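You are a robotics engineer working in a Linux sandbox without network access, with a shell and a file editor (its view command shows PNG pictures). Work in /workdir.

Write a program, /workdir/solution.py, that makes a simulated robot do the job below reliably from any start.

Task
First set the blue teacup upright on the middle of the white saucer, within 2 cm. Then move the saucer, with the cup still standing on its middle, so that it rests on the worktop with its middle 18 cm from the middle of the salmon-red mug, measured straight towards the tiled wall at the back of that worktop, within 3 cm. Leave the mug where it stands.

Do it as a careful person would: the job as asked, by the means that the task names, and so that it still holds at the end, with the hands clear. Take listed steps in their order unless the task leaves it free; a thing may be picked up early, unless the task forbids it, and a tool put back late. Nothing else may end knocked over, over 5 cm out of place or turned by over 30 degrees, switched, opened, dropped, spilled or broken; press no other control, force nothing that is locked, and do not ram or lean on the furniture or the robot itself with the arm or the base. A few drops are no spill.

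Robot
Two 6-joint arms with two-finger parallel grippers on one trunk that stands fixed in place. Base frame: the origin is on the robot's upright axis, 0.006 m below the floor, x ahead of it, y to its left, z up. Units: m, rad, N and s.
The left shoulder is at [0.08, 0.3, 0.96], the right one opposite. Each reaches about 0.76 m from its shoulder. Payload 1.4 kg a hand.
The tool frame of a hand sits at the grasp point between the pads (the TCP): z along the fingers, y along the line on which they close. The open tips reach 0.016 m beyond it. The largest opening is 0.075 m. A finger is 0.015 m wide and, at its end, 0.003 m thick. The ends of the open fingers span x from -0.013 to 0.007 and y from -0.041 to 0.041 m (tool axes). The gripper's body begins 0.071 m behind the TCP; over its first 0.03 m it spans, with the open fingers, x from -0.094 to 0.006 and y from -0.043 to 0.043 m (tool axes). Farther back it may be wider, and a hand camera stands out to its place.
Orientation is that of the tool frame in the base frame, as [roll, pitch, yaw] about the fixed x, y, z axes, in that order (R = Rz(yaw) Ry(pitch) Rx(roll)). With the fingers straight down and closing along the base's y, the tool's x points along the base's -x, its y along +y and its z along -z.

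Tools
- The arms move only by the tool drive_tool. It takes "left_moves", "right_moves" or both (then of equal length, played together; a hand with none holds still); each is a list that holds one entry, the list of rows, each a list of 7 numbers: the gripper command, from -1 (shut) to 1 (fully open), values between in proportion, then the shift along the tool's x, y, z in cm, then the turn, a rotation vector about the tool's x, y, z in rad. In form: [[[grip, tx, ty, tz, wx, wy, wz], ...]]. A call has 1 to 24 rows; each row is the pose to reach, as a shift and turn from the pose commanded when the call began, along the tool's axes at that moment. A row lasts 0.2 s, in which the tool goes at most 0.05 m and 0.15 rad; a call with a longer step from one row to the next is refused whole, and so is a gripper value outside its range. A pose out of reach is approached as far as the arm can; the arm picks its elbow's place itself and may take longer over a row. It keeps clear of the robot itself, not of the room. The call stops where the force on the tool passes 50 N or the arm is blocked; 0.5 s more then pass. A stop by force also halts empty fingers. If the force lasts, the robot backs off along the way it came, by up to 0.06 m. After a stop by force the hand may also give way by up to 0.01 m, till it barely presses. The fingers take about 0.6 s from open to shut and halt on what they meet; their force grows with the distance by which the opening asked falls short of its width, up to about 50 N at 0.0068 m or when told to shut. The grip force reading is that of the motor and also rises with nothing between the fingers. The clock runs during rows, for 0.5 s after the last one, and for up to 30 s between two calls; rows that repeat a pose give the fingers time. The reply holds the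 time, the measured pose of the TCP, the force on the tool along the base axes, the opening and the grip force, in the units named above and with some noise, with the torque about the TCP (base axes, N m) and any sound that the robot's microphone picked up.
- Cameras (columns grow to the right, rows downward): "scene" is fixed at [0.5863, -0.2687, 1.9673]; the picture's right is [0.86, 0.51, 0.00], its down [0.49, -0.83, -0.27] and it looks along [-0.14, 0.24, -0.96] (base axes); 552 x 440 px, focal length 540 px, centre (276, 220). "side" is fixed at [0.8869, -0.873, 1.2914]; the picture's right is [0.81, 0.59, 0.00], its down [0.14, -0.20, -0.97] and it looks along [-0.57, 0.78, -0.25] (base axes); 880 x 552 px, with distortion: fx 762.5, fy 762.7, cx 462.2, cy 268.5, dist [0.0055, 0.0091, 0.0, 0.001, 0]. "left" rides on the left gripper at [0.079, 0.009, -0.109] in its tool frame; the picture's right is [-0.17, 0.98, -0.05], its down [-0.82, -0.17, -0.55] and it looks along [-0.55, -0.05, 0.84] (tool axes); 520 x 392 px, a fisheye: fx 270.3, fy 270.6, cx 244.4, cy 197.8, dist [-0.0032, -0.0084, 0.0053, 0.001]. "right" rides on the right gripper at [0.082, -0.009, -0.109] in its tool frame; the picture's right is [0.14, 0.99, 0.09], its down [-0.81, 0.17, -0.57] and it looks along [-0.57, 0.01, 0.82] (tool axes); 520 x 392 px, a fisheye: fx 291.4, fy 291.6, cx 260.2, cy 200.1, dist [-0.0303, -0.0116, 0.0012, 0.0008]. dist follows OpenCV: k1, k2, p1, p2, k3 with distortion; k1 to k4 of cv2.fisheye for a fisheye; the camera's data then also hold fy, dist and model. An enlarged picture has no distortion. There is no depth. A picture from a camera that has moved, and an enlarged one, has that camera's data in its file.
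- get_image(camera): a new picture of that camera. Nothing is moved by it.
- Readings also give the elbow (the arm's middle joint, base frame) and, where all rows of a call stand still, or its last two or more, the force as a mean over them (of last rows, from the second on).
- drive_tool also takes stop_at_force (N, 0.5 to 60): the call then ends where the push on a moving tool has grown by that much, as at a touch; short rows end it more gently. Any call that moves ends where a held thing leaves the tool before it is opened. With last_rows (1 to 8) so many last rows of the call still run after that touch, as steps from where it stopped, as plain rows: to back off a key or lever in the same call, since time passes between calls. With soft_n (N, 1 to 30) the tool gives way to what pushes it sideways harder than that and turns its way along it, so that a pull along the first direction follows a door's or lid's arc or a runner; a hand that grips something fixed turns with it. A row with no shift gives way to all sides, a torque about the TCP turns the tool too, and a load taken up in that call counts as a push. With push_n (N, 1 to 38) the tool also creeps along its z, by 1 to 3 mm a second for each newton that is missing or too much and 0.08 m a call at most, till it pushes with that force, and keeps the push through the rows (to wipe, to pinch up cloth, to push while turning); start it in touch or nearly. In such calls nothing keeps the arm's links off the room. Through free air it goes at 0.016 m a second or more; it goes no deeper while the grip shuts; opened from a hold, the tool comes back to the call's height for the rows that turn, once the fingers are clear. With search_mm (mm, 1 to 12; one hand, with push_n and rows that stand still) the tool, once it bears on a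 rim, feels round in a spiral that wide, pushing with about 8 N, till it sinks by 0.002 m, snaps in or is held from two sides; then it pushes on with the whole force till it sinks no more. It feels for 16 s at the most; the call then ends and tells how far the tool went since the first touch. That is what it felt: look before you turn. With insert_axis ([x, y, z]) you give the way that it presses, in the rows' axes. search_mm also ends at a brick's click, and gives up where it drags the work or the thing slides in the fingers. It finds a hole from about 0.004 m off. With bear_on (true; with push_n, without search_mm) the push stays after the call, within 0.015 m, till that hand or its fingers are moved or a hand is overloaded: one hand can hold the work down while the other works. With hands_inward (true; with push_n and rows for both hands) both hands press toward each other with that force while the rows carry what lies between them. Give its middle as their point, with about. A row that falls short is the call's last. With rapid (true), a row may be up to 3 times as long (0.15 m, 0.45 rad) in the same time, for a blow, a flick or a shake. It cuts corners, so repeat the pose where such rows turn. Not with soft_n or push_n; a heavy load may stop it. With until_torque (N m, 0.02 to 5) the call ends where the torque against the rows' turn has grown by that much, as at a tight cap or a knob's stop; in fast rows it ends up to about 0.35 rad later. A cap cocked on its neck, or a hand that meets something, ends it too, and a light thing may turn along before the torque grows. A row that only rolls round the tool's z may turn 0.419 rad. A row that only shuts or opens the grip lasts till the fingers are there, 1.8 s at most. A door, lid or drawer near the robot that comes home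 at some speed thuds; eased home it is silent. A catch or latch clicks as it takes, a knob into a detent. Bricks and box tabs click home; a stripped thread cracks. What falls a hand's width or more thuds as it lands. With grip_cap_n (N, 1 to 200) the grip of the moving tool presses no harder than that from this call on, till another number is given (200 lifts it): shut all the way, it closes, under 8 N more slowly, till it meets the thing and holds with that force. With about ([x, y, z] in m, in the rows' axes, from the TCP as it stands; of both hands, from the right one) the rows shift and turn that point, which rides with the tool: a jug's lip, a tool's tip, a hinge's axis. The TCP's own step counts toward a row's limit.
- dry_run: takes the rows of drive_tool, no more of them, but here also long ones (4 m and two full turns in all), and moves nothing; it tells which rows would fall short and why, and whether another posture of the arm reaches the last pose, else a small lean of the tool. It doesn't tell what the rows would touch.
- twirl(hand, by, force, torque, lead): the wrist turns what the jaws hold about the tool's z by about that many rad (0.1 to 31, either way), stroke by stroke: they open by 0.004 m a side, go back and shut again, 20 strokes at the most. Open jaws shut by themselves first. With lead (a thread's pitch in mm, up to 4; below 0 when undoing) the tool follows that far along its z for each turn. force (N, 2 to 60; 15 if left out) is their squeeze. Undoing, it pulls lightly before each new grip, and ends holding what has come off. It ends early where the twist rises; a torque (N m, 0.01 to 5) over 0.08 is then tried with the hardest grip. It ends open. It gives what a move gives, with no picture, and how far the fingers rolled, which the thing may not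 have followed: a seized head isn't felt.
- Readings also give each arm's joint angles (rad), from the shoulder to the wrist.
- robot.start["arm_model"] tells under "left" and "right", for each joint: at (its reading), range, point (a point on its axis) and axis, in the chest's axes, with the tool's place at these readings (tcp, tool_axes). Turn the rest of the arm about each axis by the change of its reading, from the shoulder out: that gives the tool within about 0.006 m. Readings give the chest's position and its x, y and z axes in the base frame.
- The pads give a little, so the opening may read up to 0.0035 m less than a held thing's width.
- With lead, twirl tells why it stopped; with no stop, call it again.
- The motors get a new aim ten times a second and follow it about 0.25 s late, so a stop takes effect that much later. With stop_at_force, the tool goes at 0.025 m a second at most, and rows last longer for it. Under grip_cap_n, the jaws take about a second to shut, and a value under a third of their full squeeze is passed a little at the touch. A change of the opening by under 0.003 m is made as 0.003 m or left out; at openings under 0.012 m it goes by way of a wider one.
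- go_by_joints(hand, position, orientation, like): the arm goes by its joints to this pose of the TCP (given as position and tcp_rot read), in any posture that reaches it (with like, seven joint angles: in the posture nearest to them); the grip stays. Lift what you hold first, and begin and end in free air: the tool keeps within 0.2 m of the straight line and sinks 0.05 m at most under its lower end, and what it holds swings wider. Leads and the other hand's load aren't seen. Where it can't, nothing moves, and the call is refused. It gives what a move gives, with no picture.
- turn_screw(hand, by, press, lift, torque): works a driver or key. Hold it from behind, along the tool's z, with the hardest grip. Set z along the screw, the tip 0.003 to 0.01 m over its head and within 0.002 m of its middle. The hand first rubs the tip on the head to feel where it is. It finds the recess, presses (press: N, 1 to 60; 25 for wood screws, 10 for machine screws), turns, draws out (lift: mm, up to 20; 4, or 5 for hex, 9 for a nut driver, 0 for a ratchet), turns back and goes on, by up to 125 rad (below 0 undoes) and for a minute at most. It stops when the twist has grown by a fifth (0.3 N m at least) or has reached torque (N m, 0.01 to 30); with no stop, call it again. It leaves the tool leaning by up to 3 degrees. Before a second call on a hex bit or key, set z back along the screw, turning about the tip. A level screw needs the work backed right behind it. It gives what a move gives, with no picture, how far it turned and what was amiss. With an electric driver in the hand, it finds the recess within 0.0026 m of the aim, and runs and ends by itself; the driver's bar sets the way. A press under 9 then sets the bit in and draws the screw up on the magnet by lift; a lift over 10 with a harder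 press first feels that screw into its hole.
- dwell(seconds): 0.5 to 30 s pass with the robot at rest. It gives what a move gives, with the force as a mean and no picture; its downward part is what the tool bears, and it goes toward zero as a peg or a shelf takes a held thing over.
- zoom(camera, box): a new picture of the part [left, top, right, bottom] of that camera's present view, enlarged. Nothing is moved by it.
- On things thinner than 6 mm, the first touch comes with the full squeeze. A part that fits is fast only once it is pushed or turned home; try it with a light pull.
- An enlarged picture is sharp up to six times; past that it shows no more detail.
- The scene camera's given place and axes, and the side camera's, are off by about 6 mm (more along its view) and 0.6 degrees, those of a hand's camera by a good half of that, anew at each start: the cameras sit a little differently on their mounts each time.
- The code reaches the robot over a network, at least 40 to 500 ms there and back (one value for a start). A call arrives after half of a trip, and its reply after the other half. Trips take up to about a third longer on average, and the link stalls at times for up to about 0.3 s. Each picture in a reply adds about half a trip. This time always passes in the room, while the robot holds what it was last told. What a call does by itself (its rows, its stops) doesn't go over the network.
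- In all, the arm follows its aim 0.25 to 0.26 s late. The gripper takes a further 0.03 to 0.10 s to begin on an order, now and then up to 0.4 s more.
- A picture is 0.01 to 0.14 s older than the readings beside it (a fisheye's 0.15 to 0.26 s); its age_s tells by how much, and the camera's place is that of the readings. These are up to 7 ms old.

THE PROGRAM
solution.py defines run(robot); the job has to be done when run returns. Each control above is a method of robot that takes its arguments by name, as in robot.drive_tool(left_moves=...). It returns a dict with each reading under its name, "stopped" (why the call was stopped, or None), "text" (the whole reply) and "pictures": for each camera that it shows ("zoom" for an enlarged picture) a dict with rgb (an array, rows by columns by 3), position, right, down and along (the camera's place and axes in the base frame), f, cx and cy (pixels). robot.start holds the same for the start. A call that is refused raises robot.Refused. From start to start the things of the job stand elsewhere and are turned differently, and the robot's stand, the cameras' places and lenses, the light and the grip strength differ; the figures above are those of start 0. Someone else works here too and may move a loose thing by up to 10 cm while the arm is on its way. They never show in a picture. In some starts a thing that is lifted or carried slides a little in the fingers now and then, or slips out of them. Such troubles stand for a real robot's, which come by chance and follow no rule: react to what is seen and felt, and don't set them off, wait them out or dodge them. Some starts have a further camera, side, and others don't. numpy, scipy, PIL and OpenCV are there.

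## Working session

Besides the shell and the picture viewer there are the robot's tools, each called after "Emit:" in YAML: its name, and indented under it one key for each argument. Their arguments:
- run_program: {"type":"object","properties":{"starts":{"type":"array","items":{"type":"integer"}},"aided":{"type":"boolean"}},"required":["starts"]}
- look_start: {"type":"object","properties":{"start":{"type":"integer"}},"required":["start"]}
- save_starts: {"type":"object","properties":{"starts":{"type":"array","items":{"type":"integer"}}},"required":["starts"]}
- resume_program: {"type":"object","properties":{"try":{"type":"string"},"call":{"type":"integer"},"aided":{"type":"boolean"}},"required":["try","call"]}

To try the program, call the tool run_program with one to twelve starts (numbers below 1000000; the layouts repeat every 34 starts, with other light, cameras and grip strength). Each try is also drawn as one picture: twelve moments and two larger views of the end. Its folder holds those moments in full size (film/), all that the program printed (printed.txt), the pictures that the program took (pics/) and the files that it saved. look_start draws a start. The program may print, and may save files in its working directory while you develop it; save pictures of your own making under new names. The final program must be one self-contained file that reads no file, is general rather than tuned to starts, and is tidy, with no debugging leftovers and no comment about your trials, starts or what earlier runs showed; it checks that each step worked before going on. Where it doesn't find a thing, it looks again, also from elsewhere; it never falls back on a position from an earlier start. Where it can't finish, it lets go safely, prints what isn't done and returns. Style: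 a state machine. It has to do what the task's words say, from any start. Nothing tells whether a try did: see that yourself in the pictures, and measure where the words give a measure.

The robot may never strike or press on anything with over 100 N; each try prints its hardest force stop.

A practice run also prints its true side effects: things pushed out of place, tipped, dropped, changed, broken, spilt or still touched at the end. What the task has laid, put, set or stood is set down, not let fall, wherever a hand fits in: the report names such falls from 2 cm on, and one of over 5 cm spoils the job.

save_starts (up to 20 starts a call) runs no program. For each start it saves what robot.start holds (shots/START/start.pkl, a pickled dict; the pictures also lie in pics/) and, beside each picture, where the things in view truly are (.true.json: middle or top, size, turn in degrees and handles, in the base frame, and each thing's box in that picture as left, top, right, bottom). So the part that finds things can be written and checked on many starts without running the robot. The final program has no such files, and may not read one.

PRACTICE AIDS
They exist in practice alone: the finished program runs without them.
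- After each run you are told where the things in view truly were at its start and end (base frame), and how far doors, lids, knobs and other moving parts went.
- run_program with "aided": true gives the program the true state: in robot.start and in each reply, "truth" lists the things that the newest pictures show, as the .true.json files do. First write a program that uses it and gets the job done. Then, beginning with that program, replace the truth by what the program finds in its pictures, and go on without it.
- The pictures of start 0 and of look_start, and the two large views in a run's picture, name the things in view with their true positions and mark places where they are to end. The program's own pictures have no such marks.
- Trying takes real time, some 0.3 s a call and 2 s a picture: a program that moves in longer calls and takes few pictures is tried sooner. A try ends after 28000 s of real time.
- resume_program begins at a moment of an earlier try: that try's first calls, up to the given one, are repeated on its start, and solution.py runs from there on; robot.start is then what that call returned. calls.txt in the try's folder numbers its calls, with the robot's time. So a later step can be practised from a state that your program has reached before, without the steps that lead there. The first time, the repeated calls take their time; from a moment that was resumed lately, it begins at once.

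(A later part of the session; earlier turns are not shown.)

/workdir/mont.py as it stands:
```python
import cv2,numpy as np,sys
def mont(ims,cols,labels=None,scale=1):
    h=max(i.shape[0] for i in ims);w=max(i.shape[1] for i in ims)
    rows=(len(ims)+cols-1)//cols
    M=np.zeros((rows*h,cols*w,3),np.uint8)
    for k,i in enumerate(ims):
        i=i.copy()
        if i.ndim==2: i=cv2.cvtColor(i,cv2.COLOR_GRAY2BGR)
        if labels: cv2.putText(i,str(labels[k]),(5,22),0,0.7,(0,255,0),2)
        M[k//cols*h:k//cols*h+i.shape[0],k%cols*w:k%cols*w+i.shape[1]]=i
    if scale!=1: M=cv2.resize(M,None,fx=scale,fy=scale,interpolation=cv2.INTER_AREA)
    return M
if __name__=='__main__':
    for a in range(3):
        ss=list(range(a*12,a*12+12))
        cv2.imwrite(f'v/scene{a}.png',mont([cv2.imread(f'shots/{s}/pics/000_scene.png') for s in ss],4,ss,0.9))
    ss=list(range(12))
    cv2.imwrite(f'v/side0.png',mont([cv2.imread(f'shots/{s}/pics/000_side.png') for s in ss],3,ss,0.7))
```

```bash
cd /workdir && cat src/c_plan.py src/b_arm.py
```

```text
# ---------------------------------------------------------------- planning
# Both cup and saucer are pinched by the rim. `side` (1 or -1) says on which side the hand's camera is.

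HAND_BALLS = np.array([  # x, y, z and radius in the tool's axes: fingers, body, motor, camera
    [-0.005, 0, 0, 0.012], [-0.015, 0, -0.025, 0.02], [-0.04, 0, -0.032, 0.02], [-0.02, 0, -0.055, 0.028],
    [-0.07, 0, -0.055, 0.028], [-0.015, 0.028, -0.078, 0.022], [-0.015, -0.028, -0.078, 0.022],
    [-0.074, 0.028, -0.078, 0.022], [-0.074, -0.028, -0.078, 0.022], [-0.044, 0, -0.115, 0.033],
    [-0.044, 0, -0.165, 0.038], [0.085, 0, -0.122, 0.022], [0.035, 0, -0.118, 0.02]])
ARM_SHARES, ARM_RADIUS = np.array([0.4, 0.6, 0.8, 1.0]), 0.04
CUP_WALL_LEAN, SAUCER_RIM_LEAN = np.radians(10), np.radians(67)


@dataclass
class World:
    """What the scene camera has shown; back points from the worktop's front edge to the wall."""
    cup: Thing
    saucer: Thing
    mug: Thing
    edge: np.ndarray
    back: np.ndarray
    clutter: Clutter

    @property
    def goal(self):
        return self.mug.foot + 0.18 * self.back

    def crowding(self, hand, postures, things):
        """A cost for each posture that grows as the arm comes near the clutter, the worktop or these things."""
        place, axes, elbow, wrist = forward(hand, postures)
        centres = np.concatenate([place[:, None] + HAND_BALLS[:, :3] @ axes.transpose(0, 2, 1),
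                                  elbow[:, None] + ARM_SHARES[:, None] * (wrist - elbow)[:, None]], 1)
        radii = np.r_[HAND_BALLS[:, 3], ARM_RADIUS + 0 * ARM_SHARES]
        cost = 0.4 * nearness((self.clutter.gap(centres) - radii).min(1), 0.03)
        cost += nearness((centres[..., 2] - radii)[:, 2:].min(1) - self.edge[2], 0.008)
        for thing in things:
            cost += nearness((gap_to(thing, centres) - radii).min(1), 0.035)
        return cost


def nearness(gap, margin):
    return np.clip(1 - gap / margin, 0, 2.5) ** 3


def gap_to(thing, points):
    """How far the points are from a cup or mug and its handle."""
    radius, height = np.multiply(RIM[thing.kind], thing.scale)
    local = (points - thing.foot) @ thing.lean
    body = np.maximum(length(flat(local)) - radius - 0.002, local[..., 2] - height)
    loop = thing.foot + 0.6 * height * thing.axis + (radius + 0.015) * thing.handle
    return np.minimum(body, length(points - loop) - 0.28 * height)


def rim_pinch(thing, toward, lean, side):
    """Tool poses astride the near rim, heading toward and leaning from the thing's axis by these angles."""
    ahead, lean = heading(toward), np.asarray(lean)[..., None]
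    z, outward = np.sin(lean) * ahead - np.cos(lean) * UP, -np.cos(lean) * ahead - np.sin(lean) * UP
    x = np.cross(side * outward, z)
    if thing.kind == 'cup':
        point = 0.062 * UP - 0.0405 * ahead + 0.008 * z + 0.017 * lean * outward
    else:
        point = 0.021 * UP - 0.070 * ahead
    return thing.place(point + 0.0055 * x), thing.lean @ np.stack([x, side * outward, z], -1)


def cup_opening(lean):
    return min(0.05, 0.024 + 0.034 * lean)


def out_of_cup(cup, axes):
    """The direction in which open fingers come off a cup's rim."""
    return unit(0.4 * cup.axis - 0.6 * axes[:, 2])


def off_saucer(toward):
    """The opening and the shift with which the fingers come off a saucer's rim."""
    return 0.024, 0.012 * UP - 0.04 * heading(toward)


def handle_in_the_way(cup, toward):
    return -heading(toward) @ cup.lean.T @ cup.handle > np.cos(np.radians(38))


def pinched_cup(side):
    """How a cup usually sits in shut fingers, in the tool's axes."""
    cup = Thing('cup', np.zeros(3))
    place, axes = rim_pinch(cup, 0, CUP_WALL_LEAN, side)
    return replace(cup, foot=-place @ axes, axis=UP @ axes)


def carried(held, place, axes):
    return replace(held, foot=place + axes @ held.foot, axis=axes @ held.axis)


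def pairs(first, second):
    return [np.radians(v).ravel() for v in np.meshgrid(first, second)]


def plan_pinch(world, hand, side, cup, towards, offset=0):
    """The best pinch of the cup from these headings: (cost, posture, heading, lean)."""
    toward, lean = pairs(np.degrees(towards), np.arange(8, 80))
    place, axes = rim_pinch(cup, toward, lean, side)
    postures = inverse(hand, place, axes)
    cost = 2 * lean ** 2 + 0.5 * postures[:, 4] ** 2 + 3 * handle_in_the_way(cup, toward)
    cost += world.crowding(hand, inverse(hand, place - offset, axes), [world.mug])
    cost[~reachable(postures)] = np.inf
    best = cost.argmin()
    return cost[best], postures[best], toward[best], lean[best]


def plan_set_down(world, hand, held, stand):
    """How to put the held cup on its stand, as upright as the reach allows.

    Gives the cost, the posture in which it touches down, that in which it has righted itself, and the tilt between.
    """
    toward, tilt = pairs(np.arange(-90, 91, 5), np.arange(0, 60))
    ahead = unit(held.foot - (held.foot @ held.axis) * held.axis)
    frame = np.stack([ahead, np.cross(held.axis, ahead), held.axis])
    axes = stand.lean @ Rotation.from_euler('ZY', np.c_[toward, -tilt]).as_matrix() @ frame
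    place = stand.foot + CUP_FOOT * np.sin(tilt)[:, None] * UP - axes @ held.foot
    down, righted = inverse(hand, place, axes), inverse(hand, place + 0.05 * tilt[:, None] * (axes @ ahead), axes)
    cost = 3 * tilt + 0.5 * down[:, 4] ** 2 + world.crowding(hand, down, [world.mug])
    cost[~(reachable(down) & reachable(righted))] = np.inf
    best = cost.argmin()
    return cost[best], down[best], righted[best], tilt[best]


def at_height(hand, postures, held, height):
    """The postures raised or lowered till the held cup's lowest point is at this height."""
    skin = held.place(cup_skin())
    for _ in range(3):
        place, axes = forward(hand, postures)[:2]
        postures = raised(hand, postures, height - place[..., 2] - (axes[..., 2, :] @ skin.T).min(-1))
    return postures


def choose_cup_grip(world):
    """The hand, side and heading that best take the cup to the saucer."""
    options = []
    for hand in SHOULDER:
        for side in (1, -1):
            take, first, toward, _ = plan_pinch(world, hand, side, world.cup, np.radians(np.arange(-180, 180, 5)))
            leave, last = plan_set_down(world, hand, pinched_cup(side), cup_on(world.saucer))[:2]
            if np.isfinite(take + leave):
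                way = at_height(hand, np.linspace(first, last, 9), pinched_cup(side), world.edge[2] + 0.035)
                options.append((take + leave + world.crowding(hand, way, [world.mug]).max(), hand, side, toward))
    if not options:
        raise Setback('the cup is out of reach')
    return min(options)[1:]


def plan_transit(world, hand, target):
    """The freest of a few paths from the folded arm to the target posture."""
    fingers = unit(flat(forward(hand, target)[1][:, 2]))
    options = []
    for rise in (0.05, 0.1, 0.15):
        for back in (0.02, 0.08):
            above = raised(hand, shifted(hand, target, -back * fingers), rise)
            for aside in (0, 0.25, -0.25, 0.5, -0.5):
                ready = np.r_[np.clip(target[0] + aside, -0.8, 0.8), FOLDED[1:5], target[5]]
                path = np.array([ready, above, target])
                cost = world.crowding(hand, subdivide(hand, path, 0.02), [world.mug, world.cup]).sum()
                options.append((cost + rise + back + 0.3 * abs(aside), path))
    return min(options, key=lambda option: option[0])[1]


def plan_slide(world):
    """The cheapest way of the saucer to its goal, up to the first change of grip: (hand, side, way).

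    Each row of the way holds the saucer's foot and the tool's heading.
    """
    step, grips = 0.015, [(hand, side) for hand in SHOULDER for side in (1, -1)]
    towards = np.radians(np.arange(-100, 101, 10))
    start, journey = world.saucer.foot, np.round((world.goal - world.saucer.foot)[:2] / step).astype(int)
    ticks = [np.arange(min(n, 0) - 14, max(n, 0) + 15) * step for n in journey]
    cells = start + np.stack(np.meshgrid(*ticks, [0], indexing='ij'), -1)[:, :, 0]
    radius = RIM['saucer'][0]
    ground = (nearness(world.clutter.gap(cells) - radius, 0.015)
              + nearness(gap_to(world.mug, cells + 0.02 * UP) - radius, 0.025)
              + nearness((cells - world.edge) @ world.back - 0.05, 0.03))

    cost = np.full((len(grips), len(towards), *ground.shape), np.inf)
    for g, (hand, side) in enumerate(grips):
        place, axes = rim_pinch(world.saucer, towards, SAUCER_RIM_LEAN, side)
        postures = inverse(hand, place[:, None, None] + cells - start, axes[:, None, None])
        able = reachable(postures)
        strain = postures[able][:, 4] ** 2 + 4 * nearness(postures[able][:, 2] - LOWEST[2], 0.45)
        cost[g][able] = 1 + strain + 20 * world.crowding(hand, postures[able], [world.mug])
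    cost += 20 * ground

    nodes = np.arange(cost.size).reshape(cost.shape)
    loose = np.broadcast_to(cost.size + np.arange(ground.size).reshape(ground.shape), cost.shape)
    source, target = (cost.size + length(cells - end).argmin() for end in (start, world.goal))
    fouled = (loose != target) & handle_in_the_way(world.cup, towards)[:, None, None]
    links = [(nodes, loose, 0.4 + 0.1 * cost + 5 * fouled)]
    for move in grid(0, (1, 1, 1), 1)[:13]:
        a, b = ((..., *(slice(max(s * d, 0), n + min(s * d, 0)) for d, n in zip(move, cost.shape[1:])))
                for s in (1, -1))
        links.append((nodes[a], nodes[b], (cost[a] + cost[b]) / 2 * step * length(move)))
    tails, heads, weights = (np.concatenate([part.ravel() for part in column]) for column in zip(*links))
    usable = np.isfinite(weights)
    graph = sparse.csr_matrix((weights[usable], (tails[usable], heads[usable])), [cost.size + ground.size] * 2)
    onward = dijkstra(graph, directed=False, indices=target, return_predecessors=True)[1]

    leg = [onward[source]]
    if leg[0] < 0:
        raise Setback('the saucer cannot be taken to its place')
    while onward[leg[-1]] < cost.size:
        leg.append(onward[leg[-1]])
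    g, t, i, j = np.unravel_index(leg, cost.shape)
    feet = cells[i, j]
    if onward[leg[-1]] == target:
        feet = feet + np.linspace(0, 1, len(feet))[:, None] * flat(world.goal - feet[-1])
    way = np.pad(np.c_[feet, towards[t]], ((6, 6), (0, 0)), 'reflect', reflect_type='odd')
    return *grips[g[0]], ndimage.gaussian_filter1d(way, 1.3, axis=0)[6:-6]


class SaucerGrip:
    """The postures in which one hand, from one side, holds the saucer level, so that the cup does not slide."""

    def __init__(self, hand, side):
        self.hand, self.side = hand, side
        self.sway = np.zeros(2)  # how far the readings lean from the truth, along the arm and across the hand
        self.trim = np.eye(3)  # the turn of the tool that makes up for the way the rim sits in the pads

    def pose(self, foot, toward, up=UP):
        return rim_pinch(Thing('saucer', foot, up), toward, SAUCER_RIM_LEAN, self.side)

    def sway_directions(self, foot, toward):
        return heading([inverse(self.hand, *self.pose(foot, toward))[0], toward + np.pi / 2])

    def note_resting(self, saucer, toward):
        self.sway = np.linalg.lstsq(self.sway_directions(saucer.foot, toward).T, saucer.axis, rcond=None)[0]

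    def note_pinched(self, saucer, axes):
        self.trim = turn_between(saucer.axis @ axes, UP @ self.pose(saucer.foot, 0)[1])

    def posture(self, foot, toward):
        place, axes = self.pose(foot, toward, unit(UP + self.sway @ self.sway_directions(foot, toward)))
        return inverse(self.hand, place, axes @ self.trim)


# ---------------------------------------------------------------- the arms
# A posture is (swing, shoulder, elbow, wrist pitch, wrist yaw, roll); a path is an array of postures.

SHOULDER = {'right': np.array([0.06, -0.3, 0.96]), 'left': np.array([0.06, 0.3, 0.96])}
HUB, UPPER_ARM, FOREARM, WRIST, FOREARM_BEND = 0.02, 0.264, 0.2523, 0.074, 0.2402
TOOL = np.array([0.044, 0.0, 0.1663])
LOWEST = np.array([-2.0, -1.5, 0.26, -1.525, -1.5, -2.04])
HIGHEST = np.array([2.0, 2.0, 2.79, 1.525, 1.5, 2.04])
SPARE = np.array([0.9, 0.1, 0.1, 0.035, 0.2, 0.06])
FRICTION = np.array([0.003, 0.011, 0.006, 0.006, 0.005, 0.005])  # rad that a joint stays behind
STIFFNESS = np.array([80, 80, 80, 10, 10, 10])  # N m / rad
FOLDED = np.array([0.0, -0.66, 1.82, 1.22, 0.0, 0.0])
LOOKOUT = {'right': np.array([0.5, -0.36, 0.9, 1.48, 0.0, 0.0]), 'left': np.array([-0.5, -0.36, 0.9, 1.48, 0.0, 0.0])}


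class Setback(Exception):
    """A step has not gone as it should."""


def forward(hand, posture):
    """The tool's place and axes, and the places of elbow and wrist."""
    swing, shoulder, elbow, pitch, yaw, roll = np.asarray(posture).T
    out, dip = heading(swing), shoulder + elbow + FOREARM_BEND + pitch

    def link(angle):
        return np.sin(angle)[..., None] * out + np.cos(angle)[..., None] * UP

    axes = (Rotation.from_euler('ZY', np.stack([swing, dip], -1))
            * Rotation.from_euler('XZ', np.stack([yaw, roll], -1))).as_matrix()
    at_elbow = SHOULDER[hand] + HUB * out + UPPER_ARM * link(shoulder)
    at_wrist = at_elbow + FOREARM * link(shoulder + elbow)
    return at_wrist + WRIST * link(dip) + axes @ TOOL, axes, at_elbow, at_wrist


def inverse(hand, place, axes):
    """The elbow-up posture for a tool pose; the arm comes out straight where it is too short."""
    x, z = axes[..., 0], axes[..., 2]
    root = place - axes @ TOOL - SHOULDER[hand]
    swing = bearing(root)
    out, across = heading(swing), heading(swing + np.pi / 2)
    dip = np.arctan2((z * out).sum(-1), z[..., 2]) % (2 * np.pi)
    level_x = np.cos(dip)[..., None] * out - np.sin(dip)[..., None] * UP
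    roll = np.arctan2((x * np.cross(z, level_x)).sum(-1), (x * level_x).sum(-1))
    ahead, above = length(flat(root)) - WRIST * np.sin(dip) - HUB, root[..., 2] - WRIST * np.cos(dip)
    cosine = (ahead ** 2 + above ** 2 - UPPER_ARM ** 2 - FOREARM ** 2) / (2 * UPPER_ARM * FOREARM)
    elbow = np.arccos(np.clip(cosine, -1, 1))
    shoulder = np.arctan2(ahead, above) - np.arctan2(FOREARM * np.sin(elbow), UPPER_ARM + FOREARM * np.cos(elbow))
    return np.stack([swing, shoulder, elbow, dip - shoulder - elbow - FOREARM_BEND,
                     -np.arcsin(np.clip((z * across).sum(-1), -1, 1)), roll], -1)


def reachable(postures):
    return ((postures > LOWEST + SPARE) & (postures < HIGHEST - SPARE)).all(-1)


def within_limits(postures):
    """The nearest postures that the joints allow; a straight elbow is bent without lowering the wrist."""
    bend = np.maximum(LOWEST[2] - postures[..., 2:3], 0)
    return np.clip(postures + bend * [0, -0.49, 1, -0.51, 0, 0], LOWEST, HIGHEST)


def shifted(hand, posture, shift):
    place, axes = forward(hand, posture)[:2]
    return within_limits(inverse(hand, place + shift, axes))


def raised(hand, postures, rise):
    """The postures with the tool higher by rise, by the shoulder alone."""
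    lever = length(flat(forward(hand, postures)[0] - SHOULDER[hand])) - HUB
    return postures - np.multiply.outer(rise / lever, np.eye(6)[1])


def subdivide(hand, path, step):
    """The path after its first posture, in steps no longer than step for the tool."""
    pieces = []
    for a, b in zip(path[:-1], path[1:]):
        places, axes = forward(hand, np.linspace(a, b, 9))[:2]
        turns = Rotation.from_matrix(axes[1:] @ axes[:-1].transpose(0, 2, 1)).magnitude()
        count = 8 * max(length(np.diff(places, axis=0)).max() / step, turns.max() / min(0.13, 5 * step))
        pieces.append(np.linspace(a, b, int(count) + 2)[1:])
    return np.concatenate(pieces)


class Arm:
    """One arm, driven with allowance for the friction in its joints and their give under a load."""

    def __init__(self, robot, hand):
        self.robot, self.hand = robot, hand
        self.note(robot.start)
        self.aim, self.grip, self.load, self.folded = (self.place, self.axes), self.opening, 0.0, False

    def note(self, reply):
        self.place = np.array(reply[self.hand + '_position'])
        self.axes = Rotation.from_euler('xyz', reply[self.hand + '_tcp_rot']).as_matrix()
        self.posture = inverse(self.hand, self.place, self.axes)
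        self.opening = reply[self.hand + '_opening']

    def play(self, places, axes, grips, **options):
        self.folded = False
        for first in range(0, len(places), 24):
            part = slice(first, first + 24)
            origin, frame = self.aim
            rows = np.c_[np.clip(grips[part] / 0.0375 - 1, -1, 1), 100 * (places[part] - origin) @ frame,
                         Rotation.from_matrix(frame.T @ axes[part]).as_rotvec()]
            reply = self.robot.drive_tool(**{self.hand + '_moves': [rows.tolist()]}, **options)
            self.note(reply)
            if reply['stopped'] or 'out of reach' in reply['text']:
                self.aim = self.place, self.axes
                raise Setback(reply['stopped'] or 'a pose was out of reach')
            self.aim = places[part][-1], axes[part][-1]

    def levers(self, posture):
        """How far a held thing rises for each joint's turn."""
        places, axes = forward(self.hand, posture + 1e-4 * np.eye(7, 6))[:2]
        heights = places[:, 2] + 0.03 * axes[:, 2, 2]
        return (heights[:6] - heights[6]) / 1e-4

    def follow(self, path, step=0.035, opening=None, gently=False):
        """Go through the postures and come to rest, while the jaws go to the given opening."""
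        path = within_limits(np.array(path))
        aims = path + FRICTION * np.clip(np.diff([self.posture, *path], axis=0) / 0.004, -1, 1)
        aims += [self.load * self.levers(posture) / STIFFNESS for posture in path]
        aims = subdivide(self.hand, [inverse(self.hand, *self.aim), *within_limits(aims)], step)
        if gently:
            aims = aims[np.round((len(aims) - 1) * np.sin(np.linspace(0.1, np.pi / 2, 22)) ** 2).astype(int)]
        grips = np.full(len(aims) + 2, self.grip)
        if opening is not None:
            grips, self.grip = np.linspace(max(self.opening, 0.013), opening, len(grips)), opening
        self.play(*forward(self.hand, np.r_[aims, aims[[-1, -1]]])[:2], grips)

    def settle(self, path, step=0.01, tries=2):
        """Follow the path, then make up for any sag by learning the load."""
        self.follow(path, step)
        end = within_limits(path[-1])
        for _ in range(tries):
            sag = forward(self.hand, end)[0][2] - self.place[2]
            if abs(sag) < 0.004:
                break
            self.load = np.clip(self.load + sag / np.sum(self.levers(end) ** 2 / STIFFNESS), -1.5, 7)
            self.follow([end], 0.008)

    def shut(self, force):
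        """Close the jaws where the hand is; the opening tells afterwards what they hold."""
        self.grip = 0.0
        try:
            self.play(self.aim[0][None], self.aim[1][None], np.zeros(1), grip_cap_n=force)
        except Setback:
            pass

    def fold(self):
        """Go up and to the resting posture before the worktop, which also renews the commanded pose."""
        place, axes = forward(self.hand, FOLDED)[:2]
        rise = place[2] - 0.02 - self.place[2]
        if rise > 0.02:
            self.follow([shifted(self.hand, self.posture, share * rise * UP) for share in (0.25, 0.5, 0.75, 1)])
        like = np.array([0, FOLDED[1], 0, FOLDED[2] + FOREARM_BEND, FOLDED[3], np.pi / 2, 0])
        try:
            self.note(self.robot.go_by_joints(hand=self.hand, position=place.tolist(), like=like.tolist(),
                                              orientation=Rotation.from_matrix(axes).as_euler('xyz').tolist()))
            self.aim = (place, axes) if length(self.place - place) < 0.03 else (self.place, self.axes)
        except self.robot.Refused:
            self.follow([FOLDED])
        self.load, self.folded = 0.0, True
```

```bash
cd /workdir && cat src/a_vision.py src/z_dbg.py; cat ed.py brief.py kick.py pv.py
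```

```text
"""Set the teacup on the saucer, then slide the saucer to its place behind the mug."""
from dataclasses import dataclass, field, replace

import cv2
import numpy as np
from scipy import ndimage, sparse
from scipy.sparse.csgraph import dijkstra
from scipy.spatial.transform import Rotation

# ---------------------------------------------------------------- geometry

UP = np.array([0.0, 0.0, 1.0])


def length(v):
    return np.linalg.norm(v, axis=-1)


def unit(v):
    return v / (length(v)[..., None] + 1e-12)


def flat(v):
    return v * [1, 1, 0]


def heading(angle):
    angle = np.asarray(angle, float)
    return np.stack([np.cos(angle), np.sin(angle), 0 * angle], -1)


def bearing(v):
    return np.arctan2(v[..., 1], v[..., 0])


def around(count):
    return heading(np.arange(count) * 2 * np.pi / count)


def turn(vector):
    return Rotation.from_rotvec(vector).as_matrix()


def turn_between(a, b):
    normal = np.cross(a, b)
    return turn(unit(normal) * np.arctan2(length(normal), a @ b))


def grid(centre, halves, step):
    ticks = [np.arange(-round(h / step), round(h / step) + 1) * step for h in halves]
    return centre + np.stack(np.meshgrid(*ticks, indexing='ij'), -1).reshape(-1, 3)


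# ---------------------------------------------------------------- seeing the crockery

RIM = {'saucer': (0.0745, 0.0185), 'cup': (0.0415, 0.062), 'mug': (0.038, 0.095)}  # radius, height
WALL = {'cup': np.array([[0.0235, 0.007], [0.0305, 0.0145], [0.0365, 0.0235],
                         [0.0403, 0.034], [0.0418, 0.045], [0.0428, 0.060]]),
        'mug': np.array([[0.039, 0.01], [0.039, 0.09]])}
HANDLE = {'cup': (0.05, 0.065, 0.05), 'mug': (0.06, 0.074, 0.06)}  # from radius, to radius, height
RIM_LAYER = {'saucer': 'light', 'cup': 'not blue', 'mug': 'not red'}
GLAZE = {'cup': 'blue', 'mug': 'red'}
WELL_HEIGHT, CUP_FOOT = 0.006, 0.022


@dataclass
class Thing:
    """A piece of crockery: the middle of its foot, its axis, and how much of its outline was seen."""
    kind: str
    foot: np.ndarray
    axis: np.ndarray = field(default_factory=UP.copy)
    scale: float = 1.0
    match: float = 0.0
    handle: np.ndarray = None

    @property
    def lean(self):
        return turn_between(UP, self.axis)

    @property
    def tilt(self):
        return np.arccos(min(1.0, self.axis[2]))

    @property
    def mouth(self):
        return self.foot + self.scale * RIM[self.kind][1] * self.axis

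    def place(self, points):
        return self.foot + self.scale * points @ self.lean.T


def cup_on(saucer):
    return Thing('cup', saucer.foot + WELL_HEIGHT * saucer.axis, saucer.axis)


def cup_skin():
    wall = np.r_[[[CUP_FOOT, 0]], WALL['cup']]
    return (around(24)[:, None] * wall[:, :1] + UP * wall[:, 1:]).reshape(-1, 3)


class View:
    """A picture with its camera model and its colour layers, all on a log scale."""

    def __init__(self, picture, name=None):
        self.camera, self.name = picture, name
        self.eye = np.array(picture['position'], float)
        self.axes = np.array([picture[k] for k in ('right', 'down', 'along')], float)
        rgb = cv2.GaussianBlur(picture['rgb'].astype(np.float32), (0, 0), 0.7)
        r, g, b = np.log(rgb + 14).transpose(2, 0, 1)
        self.layers = {'light': g - np.percentile(g, 15), 'not blue': 1.7 * r - b, 'not red': 1.5 * g - 0.7 * r,
                       'blue': b - r - np.median(b - r), 'red': r - g - np.median(r - g)}
        self.layers['free'] = np.ones(r.shape, np.float32)
        self.size = np.array(r.shape[::-1])

    def ignore(self, cup):
        """Leave out the part of the picture that this cup covers."""
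        pixels = self.project(cup.place(cup_skin() * [1.08, 1.08, 1.06])).clip(-1e4, 1e4).astype(np.int32)
        cv2.fillConvexPoly(self.layers['free'], cv2.convexHull(pixels), 0)

    def project(self, points):
        x, y, z = np.moveaxis((points - self.eye) @ self.axes.T, -1, 0)
        c = self.camera
        if c.get('model') == 'fisheye':
            r = np.hypot(x, y) + 1e-9
            angle = np.arctan2(r, z)
            k = angle * np.polyval([*c['dist'][::-1], 1], np.minimum(angle, 1.3) ** 2) / r
        else:
            k = 1 / np.maximum(z, 1e-6)
        return np.stack([c['cx'] + c['f'] * x * k, c['cy'] + c.get('fy', c['f']) * y * k], -1) - 0.5

    def pixels_per_metre(self, point):
        return self.camera['f'] / length(point - self.eye)

    def shows(self, pixels):
        return ((pixels >= 0) & (pixels <= self.size - 1)).all(-1) & (self.sample('free', pixels) > 0.5)

    def sample(self, layer, pixels):
        where = [pixels[..., 1], pixels[..., 0]]
        return ndimage.map_coordinates(self.layers[layer], where, order=1, mode='nearest')


def outline(thing, eye):
    """The edges seen from eye, in the thing's own axes: (points, tangents, outward normals, layer)."""
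    radius, height = RIM[thing.kind]
    out = around(72)
    edges = [(out * radius + UP * height, np.cross(UP, out), out, RIM_LAYER[thing.kind])]
    if thing.kind in WALL:
        wall, eye = WALL[thing.kind], (eye - thing.foot) @ thing.lean
        z = np.linspace(wall[0, 1] + 0.002, wall[-1, 1] - 0.002, 16)
        r = np.interp(z, wall[:, 1], wall[:, 0])
        slope = np.gradient(r, z)
        cosine = (r + (eye[2] - z) * slope) / (length(flat(eye)) + 1e-9)
        seen = np.abs(cosine) < 0.95
        half = np.arccos(cosine[seen])
        z, r, slope = (np.tile(v[seen], 2)[:, None] for v in (z, r, slope))
        out = heading(bearing(eye) + np.r_[half, -half])
        points, normal = out * r + UP * z, unit(out - UP * slope)
        edges.append((points, unit(np.cross(normal, points - eye)), normal, GLAZE[thing.kind]))
    return edges


def contrast(view, thing, feet, gap, parts=2):
    """How well the thing's outline would stand out at each of these places, up to 1."""
    steps = []
    for points, _, out, layer in outline(thing, view.eye)[:parts]:
        inner, outer = (view.project(feet[:, None] + thing.place(points + s * out)[::2] - thing.foot)
                        for s in (-gap, gap))
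        step = np.clip(view.sample(layer, inner) - view.sample(layer, outer), -0.2, 0.4) / 0.4
        steps.append(step * view.shows(inner))
    return np.concatenate(steps, 1).mean(1)


def fit(view, guess, rise=0.05, lean=0.1, growth=1e-5):
    """Pull a guess onto the edges near it; rise, lean and growth say how far it may be wrong."""
    def posed(v):
        axis = guess.lean @ turn([v[3], v[4], 0])[:, 2]
        return replace(guess, foot=guess.foot + v[:3], axis=axis, scale=guess.scale + v[5])

    def miss(v):
        return ((view.project(posed(v).place(points)) - edge) * normal).sum(1)

    v = np.zeros(6)
    prior = 1 / np.square([0.05, 0.05, rise, lean, lean, growth])
    density = view.pixels_per_metre(guess.foot)
    blur = max(0.6, 0.0005 * density)
    for share in (1, 0.7, 0.5, 0.35):
        points, edge, normal, good = edges_near(view, posed(v), max(2.0, 0.006 * share * density) + 1)
        for width in (4, 3, 2, 1.5, 1, 1):
            error = miss(v)
            slopes = np.stack([(miss(v + d) - error) / 1e-5 for d in np.eye(6) * 1e-5], 1)
            weight = good / (1 + (error / (blur * width * (0.6 + share))) ** 2) ** 2 / (2 * blur) ** 2
            v = v - np.linalg.solve(slopes.T @ (slopes * weight[:, None]) + np.diag(prior),
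                                    slopes.T @ (weight * error) + prior * v)
    return replace(posed(v), match=float((good & (np.abs(miss(v)) < 1.5 * blur)).mean()))


def edges_near(view, thing, reach):
    """For each outline point, the strongest edge within reach pixels across the outline."""
    steps = np.linspace(-reach, reach, 41)
    found = []
    for points, along, out, layer in outline(thing, view.eye):
        pixels, ahead, outside = (view.project(thing.place(points + 1e-4 * d)) for d in (0, along, out))
        normal = unit(ahead - pixels)[:, ::-1] * [1, -1]
        normal *= np.sign(((outside - pixels) * normal).sum(1))[:, None]
        inner, outer = (view.sample(layer, pixels[:, None] + (steps[:, None] + s) * normal[:, None])
                        for s in (-1.2, 1.2))
        best = (inner - outer).argmax(1)
        good = ((inner - outer).max(1) > 0.08) & (best > 0) & (best < len(steps) - 1) & view.shows(pixels)
        found.append((points, pixels + steps[best, None] * normal, normal, good))
    return [np.concatenate(column) for column in zip(*found)]


def glaze(view, thing, layer):
    """The strongest colour just outside the rim, and its direction: that of the handle."""
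    inner, outer, height = HANDLE[thing.kind]
    out = around(60)
    spokes = out[:, None] * np.linspace(inner, outer, 4)[:, None] + UP * height
    strength = view.sample(layer, view.project(thing.place(spokes))).mean(1)
    return strength.max(), thing.lean @ out[strength.argmax()]


def likeness(view, thing):
    """How well the colours in and around a rim suit its kind, up to 1."""
    radius, height = RIM[thing.kind]
    inside = view.project(thing.place(np.concatenate([around(24) * radius * s + UP * height for s in (0.7, 0.85)])))
    blue, red = view.sample('blue', inside), view.sample('red', inside)
    if thing.kind == 'saucer':
        return np.mean((view.sample('light', inside) > 0.6) & (np.hypot(blue, red) < 0.45))
    own, other = (glaze(view, thing, layer)[0] for layer in ('blue', 'red')[::1 if thing.kind == 'cup' else -1])
    return np.clip(own / 0.25, 0, 1) - 0.5 * (other > own + 0.1) - 1.5 * np.mean(blue > 0.3)


def search(view, guesses, feet):
    """Rims of the right colour, like one of the guesses and at one of these feet: (score, thing), the best first."""
    kind = guesses[0].kind
    coloured = view.layers[GLAZE[kind]] > 0.15 if kind in GLAZE else view.layers['light'] > 0.6
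    promising = ndimage.maximum_filter(coloured, int(0.16 * view.pixels_per_metre(feet.mean(0))))
    found = []
    for guess in guesses:
        pixels = view.project(feet + guess.mouth)
        places = feet[ndimage.map_coordinates(promising, pixels.T[::-1], order=0)] + guess.foot
        score = contrast(view, guess, places, 0.003, parts=1)
        for _ in range(min(12, len(places))):
            thing = replace(guess, foot=places[score.argmax()])
            found.append((score.max() + 0.5 * likeness(view, thing), thing))
            score[length(places - thing.foot) < 0.04] = -1
    found.sort(key=lambda pair: -pair[0])
    return found


def borne_out(view, thing):
    """The fitted thing, now with its handle, if its outline and its colours are right; else None."""
    if thing.match < 0.5 or likeness(view, thing) < 0.3:
        return None
    return replace(thing, handle=glaze(view, thing, GLAZE[thing.kind])[1]) if thing.kind in GLAZE else thing


def locate(view, guess, halves, lean=0.1, **doubts):
    """Fit a thing that lies within halves of the guess."""
    fits = []
    for sway in (0 * UP, *(lean * around(6))):
        thing = replace(guess, axis=turn(sway) @ guess.axis)
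        for span, step, gap in ((halves, 0.005, 0.004), (np.minimum(halves, 0.008), 0.002, 0.002)):
            feet = grid(thing.foot, span, step)
            thing.foot = feet[contrast(view, thing, feet, gap).argmax()]
        fits.append(fit(view, thing, lean=lean, **doubts))
        if fits[-1].match > 0.6:
            break
    return max(fits, key=lambda thing: thing.match)


# ---------------------------------------------------------------- seeing the worktop

def colours(view, pixels, tint):
    return np.stack([view.sample('light', pixels), tint * view.sample('blue', pixels),
                     3 * view.sample('red', pixels)], -1)


def front_edge(view, nearest):
    """The worktop's front edge, before the nearest thing: (a point on it, the way to the wall, its clarity)."""
    angles = np.radians(np.arange(-20, 20.1, 0.25))
    depths = np.arange(0.24, max(0.3, nearest[0] - 0.03), 0.0015)
    points = depths[:, None] * heading(0) + nearest[2] * UP
    scores = []
    for angle in angles:
        pixels = view.project(points[:, None] + np.arange(-0.5, 0.5, 0.008)[:, None] * heading(angle + np.pi / 2))
        seen, colour = view.shows(pixels), colours(view, pixels, 3)
        step = length(ndimage.uniform_filter1d(colour[2:] - colour[:-2], 7, axis=1))
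        score = (np.sqrt(step) * seen[2:] * seen[:-2]).mean(1)
        scores.append(score - ndimage.uniform_filter1d(score, 15))
    a, d = np.unravel_index(np.argmax(scores * np.exp(6 * depths[1:-1])), np.shape(scores))
    return points[d + 1], heading(angles[a]), scores[a][d]


class Clutter:
    """Where the scene camera sees anything but bare worktop and the job's own things."""
    CELL = 0.004
    TALLEST = 0.32

    def __init__(self, view, edge, back, things):
        self.eye, self.floor = view.eye, edge[2]
        cells = grid(np.array([0.6, 0, self.floor]), (0.4, 0.6, 0), self.CELL).reshape(201, 301, 3)
        self.corner = cells[0, 0]
        pixels = view.project(cells)
        top = view.shows(pixels) & ((cells - edge) @ back > 0.012)
        colour = colours(view, pixels, 2)
        usual = np.median(colour[top], 0)
        odd = length(colour - usual) > 0.35
        for _ in range(6):
            bare = (top & ~ndimage.binary_dilation(odd))[..., None] * 1.0
            ground = ((ndimage.gaussian_filter(colour * bare, (10, 10, 0)) + 0.01 * usual)
                      / (ndimage.gaussian_filter(bare, (10, 10, 0)) + 0.01))
            odd = ndimage.gaussian_filter(np.minimum(length(colour - ground), 0.5), 1.2) > 0.23
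        taken = ndimage.binary_fill_holes(ndimage.binary_closing(top & odd, iterations=3))
        for thing in things:
            for share in np.linspace(-1, 1, 7):
                centre = self.shadow(thing.foot + share * (thing.mouth - thing.foot))
                taken &= length(cells - centre) > 0.088
        taken = ndimage.binary_opening(taken, iterations=3)
        inside = np.minimum(ndimage.distance_transform_edt(taken), 5)
        self.gaps = (ndimage.distance_transform_edt(~taken) - inside) * self.CELL

    def shadow(self, points):
        return self.eye + (points - self.eye) * ((self.eye[2] - self.floor) / (self.eye[2] - points[..., 2:]))

    def gap(self, points):
        """How far the points are at least from whatever may stand there."""
        gaps = [ndimage.map_coordinates(self.gaps, np.moveaxis((p - self.corner) / self.CELL, -1, 0)[:2],
                                        order=1, mode='nearest') for p in (points, self.shadow(points))]
        return np.maximum(np.maximum(*gaps), points[..., 2] - self.floor - self.TALLEST)


# ======== development wrapper: logging only
import builtins, traceback, time
np.set_printoptions(precision=3, suppress=True, linewidth=200)
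_log = open('log.txt', 'w')
def log(*a): builtins.print(*a, file=_log, flush=True)
def print(*a):
    log('!!', *a)
mm = lambda v: np.round(np.asarray(v) * 1000).astype(int)
TR = {}
def _body(t):
    y = np.radians(t['yaw']); o = 0.013 if t['name'] == 'teacup' else (t['size'][0] - t['size'][1]) / 2 * (t['name'] == 'mug')
    return np.array(t['centre']) - o * heading(y)
def _tr():
    return ' '.join(f"{n[0].upper()}{mm(_body(TR[n]))}y{TR[n]['yaw']:.0f}t{TR[n]['tilt']}" for n in ('teacup', 'saucer') if n in TR)
class _Robot:
    def __init__(s, r): s.r = r; s.start = r.start; s.Refused = r.Refused; s.n = 0; s.clock = 0
    def __getattr__(s, k):
        def call(**kw):
            s.n += 1
            rep = getattr(s.r, k)(**kw)
            s.clock = rep.get('clock', s.clock)
            for t in rep.get('truth') or []: TR[t['name']] = t
            extra = [l for l in rep['text'].split('\n') if k == 'drive_tool' and not l.startswith(('left_', 'right_', 'chest', 'clock')) and 'allow a turn' not in l]
            if extra: log('     TEXT', str(extra)[:200])
            return rep
        return call
def _wrap(owner, name, after):
    f = owner[name] if isinstance(owner, dict) else getattr(owner, name)
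    def g(*a, **k):
        r = f(*a, **k); after(r, *a, **k); return r
    g.__name__ = name
    owner.__setitem__(name, g) if isinstance(owner, dict) else setattr(owner, name, g)
_wrap(Arm, 'follow', lambda r, s, path, *a, **k: log(f'  {s.robot.n} go {mm(s.place)} err{mm(s.place - forward(s.hand, np.array(path[-1]))[0])} b{np.degrees(np.arccos(-s.axes[2, 2])):.0f} e{s.posture[2]:.2f} L{s.load:.1f} o{s.opening}', _tr()))
_wrap(Arm, 'shut', lambda r, s, f: log(f'  {s.robot.n} shut{f} {mm(s.place)} o{s.opening}', _tr()))
import sys
def _fitlog(r, *a, **k):
    if sys._getframe(2).f_code.co_name != 'locate': log(f'  {_R.n} fit {r.kind} {mm(r.foot)} ax{np.degrees(np.arcsin(r.axis[:2])).round(0)} s{r.scale:.3f} m{r.match:.2f}')
_wrap(globals(), 'fit', _fitlog); _wrap(globals(), 'locate', _fitlog)
_wrap(globals(), 'search', lambda r, v, g, h: log(f'  {_R.n} search {g[0].kind}', [(round(float(a), 2), mm(b.foot[:2]).tolist()) for a, b in r[:3]]))
def _state(name):
    f = getattr(Job, name)
    def g(s):
        log(f'== {name} call {_R.n} t={_R.clock}', (s.arm.hand, s.side, round(float(np.degrees(s.toward)))) if s.arm and name.startswith('pinch') else ''); return f(s)
    g.__name__ = name; setattr(Job, name, g)
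for _n in 'survey reach_for_cup pinch_cup carry_cup place_cup reach_for_saucer pinch_saucer slide_saucer let_go withdraw put_cup_back'.split(): _state(_n)
#HOOK
def run(robot):
    global _R
    _R = _Robot(robot)
    try: Job(_R).run()
    except Exception: print('CRASH'); log(traceback.format_exc())
    if TR:
        c, s, m = (_body(TR[n]) for n in ('teacup', 'saucer', 'mug'))
        print(f"END cup {mm((c - s)[:2])} t{TR['teacup']['tilt']} saucer {mm((s - m - 0.18 * heading(np.radians(TR['mug']['yaw'] - 90)))[:2])} t={_R.clock}")
def sub(f,*pairs):
    s=open(f).read()
    for a,b in zip(pairs[::2],pairs[1::2]):
        assert s.count(a)==1,(s.count(a),a)
        s=s.replace(a,b)
    open(f,'w').write(s)
def cut(f,start,end,new):
    s=open(f).read(); i=s.index(start); j=s.index(end,i+1) if end else len(s)
    open(f,'w').write(s[:i]+new+s[j:])
A,B,C,D=['src/'+n+'.py' for n in 'a_vision b_arm c_plan d_job'.split()]
import sys,glob,re
# one line per try: states, match figures
for D in sorted(sum([glob.glob(f'runs/{p}*') for p in sys.argv[1:]],[])):
    o=[];
    for l in open(D+'/log.txt'):
        if l.startswith('== pinch'): o.append('\n   '+l[9]+re.sub(r"[' ]|ight|eft",'',l[l.index('('):].strip()))
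        elif l.startswith('== survey'): o.append('|sv')
        elif l.startswith('== carry'): o.append('|ca')
        elif l.startswith('== place'): o.append('|pl')
        elif l.startswith('!!'): o.append('!'+l[3:60].strip().replace('Done: the cup stands on the saucer, and the saucer behind','Done'))
        elif ' fit ' in l:
            w=l.split(); t=w[2][0]+w[-1][2:].lstrip('0')
            if last==(w[0],w[2]): o[-1]=t
            else: o.append(t)
            last=(w[0],w[2]); continue
        elif 'shut30' in l or 'shut200' in l: o.append(f'{b} '+re.search(r' (o0\S*)',l).group(1))
        elif ' go ' in l: b=re.search(r' (b\d+)',l).group(1)
        last=None
    print(D[5:],*o)
import glob,re,sys,numpy as np
for D in sorted(sum([glob.glob(f'runs/{p}*') for p in sys.argv[1:]],[])):
    try: L=open(D+'/log.txt').read().split('\n')
    except: continue
    st=None;o=[]
    for l in L:
        if l.startswith('=='):
            p=st; st=l.split()[1]
            if st=='pinch_saucer': o=[l[l.index('('):]]
            if st=='withdraw' and o: print(D[5:],*o); o=[]
        m=re.search(r'T\[(.*?)\]y(\S+)t(\d+) S\[(.*?)\]y(\S+)t(\d+)',l)
        if m and o:
            T,S=[np.array(m.group(i).split(),int) for i in (1,4)]
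            s=f"{(T-S)[0]},{(T-S)[1]}t{m.group(6)}"
            if s!=o[-1].split(':')[-1] or 'shut' in l: o.append(('shut:' if 'shut' in l else st[:2]+':')+s)
from lib import *
import sys
# pv.py W run:call ...   (call = number of the call, as in log.txt)
def pic_of(D,call):
    calls=[l.split() for l in open(D+'/calls.txt')]
    k=[int(c[0]) for c in calls if c[-1] in('get_image','zoom')].index(call)
    return [f for f in sorted(glob.glob(D+'/pics/*.png')) if '/000_' not in f][k]
def load(D,call):
    f=pic_of(D,call); c=json.load(open(f[:-4]+'.json')); c['rgb']=cv2.imread(f)[:,:,::-1].copy(); return c
if __name__=='__main__':
    W=int(sys.argv[1]); ims=[]
    for a in sys.argv[2:]:
        r,s,c=a.split(':'); i=cv2.imread(pic_of(f'runs/{r}_start{s}',int(c))); ims.append(cv2.resize(i,(W,int(W*i.shape[0]/i.shape[1])),interpolation=cv2.INTER_AREA))
    cv2.imwrite('v/a.png',mont(ims,min(len(ims),1800//W),sys.argv[2:]))
```

```bash
cd /workdir && cat t8.py lib.py dev/h1.py; ls runs | tail -15; python kick.py 023 024
```

```text
from lib import *
import time,sys
for f in 'a_vision b_arm c_plan'.split(): exec(open(f'src/{f}.py').read())
np.set_printoptions(precision=3,suppress=True,linewidth=200)
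st=start(0)
print(forward('right',FOLDED)[0], [ (inverse(h,np.array(st[h+'_position']),Rotation.from_euler('xyz',st[h+'_tcp_rot']).as_matrix()),st[h+'_joint angles']) for h in SHOULDER])
def world_of(s):
    L=layout(s); v=View(start(s)['pictures']['scene']); T={}
    for k in ('saucer','cup','mug'):
        t=search(v,[Thing(k,0*UP,scale=sc) for sc in ((0.95,1.05) if k=='mug' else (1,))],grid(np.r_[L[k],L['z']],(0.04,0.04,0),0.004))[0][1]
        T[k]=fit(v,t,rise=0.0001,lean=0.0001,growth=0.05 if k=='mug' else 1e-5)
        if k in GLAZE: T[k].handle=glaze(v,T[k],GLAZE[k])[1]
    e,b,q=front_edge(v,min((t.foot for t in T.values()),key=lambda p:p[0]))
    return World(T['cup'],T['saucer'],T['mug'],e,b,Clutter(v,e,b,T.values())),v
def draw(im,hand,q,col):
    place,axes,el,wr=forward(hand,q)
    for b in HAND_BALLS[[0,2,4,7,9,10,11]]: cv2.circle(im,px(place+axes@b[:3]),int(b[3]/RES),col,1)
    cv2.line(im,px(el),px(wr),col,2)
RES=0.003
px=lambda p:(int((0.45-p[1])/RES),int((0.92-p[0])/RES))
if __name__=='__main__':
  ims=[];ss=[int(a) for a in sys.argv[1:]]
  for s in ss:
    W,v=world_of(s); t0=time.time()
    X,Y=np.meshgrid(np.arange(0.92,0.2,-RES),np.arange(0.45,-0.45,-RES),indexing='ij'); P=np.stack([X,Y,X*0+W.edge[2]],-1); uv=v.project(P).astype(np.float32)
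    im=cv2.remap(v.camera['rgb'][:,:,::-1],uv[...,0],uv[...,1],cv2.INTER_LINEAR); m=W.clutter.gap(P)<0.002; im[m&~ndimage.binary_erosion(m)]=(0,0,255)
    hand,side,toward=choose_cup_grip(W); c,q,toward,lean=plan_pinch(W,hand,side,W.cup,[toward]); draw(im,hand,q,(255,200,0))
    c2,q2,_,tilt=plan_set_down(W,hand,pinched_cup(side),Thing('cup',W.saucer.foot+0.006*UP))
    o=f'{s} mh{np.degrees(bearing(W.mug.handle)):.0f} cup {hand[0]}{side} to{np.degrees(toward):.0f} b{np.degrees(lean):.0f} cr{W.crowding(hand,q[None],[W.mug])[0]:.1f} t{np.degrees(tilt):.0f} cr{W.crowding(hand,q2[None],[W.mug])[0]:.1f}'
    for k in range(3):
        W.cup=replace(W.cup,foot=W.saucer.foot)
        hand,side,way=plan_slide(W); feet,tw=way[:,:3],way[:,3]
        pl,ax=rim_pinch(W.saucer,tw,SAUCER_RIM_LEAN,side); qs=inverse(hand,pl+feet-feet[0],ax)
        o+=f' | {hand[0]}{side} {np.degrees(tw[0]):.0f}>{np.degrees(tw[-1]):.0f} cr{W.crowding(hand,qs,[W.mug]).max():.1f} e{qs[:,2].min():.2f} sg{(W.clutter.gap(feet)-0.0745).min():.3f}'
        cv2.polylines(im,[np.array([px(p) for p in feet])],False,(0,255,0),1); cv2.circle(im,px(feet[-1]),int(0.0745/RES),(0,255,0),1); draw(im,hand,qs[-1],(0,255,255)); draw(im,hand,qs[0],(255,0,255))
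        W.saucer=replace(W.saucer,foot=feet[-1])
        if length(flat(feet[-1]-W.goal))<0.005: break
    print(o,f'{time.time()-t0:.1f}s'); ims.append(im)
  cv2.imwrite('v/a.png',mont(ims,6,ss))
import json,glob,pickle,os
import numpy as np, cv2
from mont import mont
def start(s): return pickle.load(open(f'shots/{s}/start.pkl','rb'))
def truth(s):
    th={}
    for f in glob.glob(f'shots/{s}/pics/*.true.json'):
        for t in json.load(open(f))['things']: th[t['name']]=t
    return th
def body(t):
    y=np.radians(t['yaw']); o=(t['size'][0]-t['size'][1])/2
    return np.array(t['centre'][:2])-o*np.array([np.cos(y),np.sin(y)])
def layout(s):
    th=truth(s); a=np.radians(th['mug']['yaw']-90)
    m=body(th['mug'])
    return dict(cup=body(th['teacup']),saucer=np.array(th['saucer']['centre'][:2]),mug=m,goal=m+0.18*np.array([np.cos(a),np.sin(a)]),z=th['saucer']['foot_top_z'][0],ang=a,hy=np.radians(th['teacup']['yaw']),mugr=th['mug']['size'][1]/2,mugh=th['mug']['size'][2])
def proj(c,P):
    P=np.asarray(P,float); d=P-np.array(c['position'])
    x=d@np.array(c['right']);y=d@np.array(c['down']);z=d@np.array(c['along'])
    fy=c.get('fy',c['f'])
    if c.get('model')=='fisheye':
        r=np.hypot(x,y)+1e-12; t=np.arctan2(r,z); k=c['dist']
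        td=t*(1+k[0]*t**2+k[1]*t**4+k[2]*t**6+k[3]*t**8); u=x/r*td; v=y/r*td
    else:
        u=x/z;v=y/z
        if c.get('model')=='radial':
            k=c['dist'];r2=u*u+v*v;g=1+k[0]*r2+k[1]*r2*r2+k[4]*r2**3
            u,v=u*g+2*k[2]*u*v+k[3]*(r2+2*u*u),v*g+k[2]*(r2+2*v*v)+2*k[3]*u*v
    return np.stack([c['cx']+c['f']*u,c['cy']+fy*v],-1)
MOST_ROUNDS=9
019_start14
020_start14
021_start23
022_start14
023_start1
023_start23
023_start26
024_start2
024_start3
024_start4
024_start5
024_start6
024_start7
024_start8
024_start9
023_start1 ('right', -1, 10) pi:0,1t0 shut:0,2t1 shut:0,2t1 pi:0,2t0 sl:0,2t1 sl:0,3t1 sl:-2,2t0
023_start23 ('right', 1, 50) pi:-4,-1t0 shut:0,-4t3 shut:5,-10t2 pi:5,-9t0 sl:6,-9t0 sl:7,-7t0
023_start26 ('right', 1, 30) pi:-1,1t0 shut:-1,1t0 shut:-2,1t0 sl:-1,0t0
024_start2 ('right', 1, 40) pi:5,4t0 shut:5,4t0 sl:5,5t0 sl:3,6t0
024_start3 ('right', 1, 40) pi:0,0t0 pi:-1,0t0 shut:-1,1t2 pi:0,0t0 sl:-1,0t0 sl:0,0t0
024_start4 ('right', 1, 30) pi:1,1t0 pi:2,1t0 shut:13,-11t4 le:12,-11t0
024_start4 ('right', 1, 30) pi:-1,-2t0 pi:-2,-2t1 shut:10,-19t5 pi:9,-19t3 le:7,-15t0
024_start4 ('right', 1, 30) pi:3,2t0 pi:3,2t1 shut:6,-2t3 pi:5,0t1 sl:6,1t0 sl:6,3t0 le:5,2t0
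024_start5 ('right', 1, 40) pi:-1,1t0 shut:-1,0t1 pi:-1,1t1 sl:-1,1t0
024_start6 ('right', -1, 20) pi:3,1t0 shut:3,1t1 pi:2,1t1 sl:2,2t0 sl:0,3t0
024_start7 ('right', -1, 20) pi:1,1t0 pi:0,2t1 shut:2,1t2 pi:2,1t0 sl:1,2t1 le:1,2t0
024_start8 ('right', 1, 40) pi:5,4t0 shut:5,3t1 pi:5,3t0 sl:5,4t0 sl:4,5t0
024_start9 ('right', -1, 30) pi:-3,0t0 shut:-7,8t3 pi:-6,7t0 sl:-6,6t0 sl:-8,3t0
```

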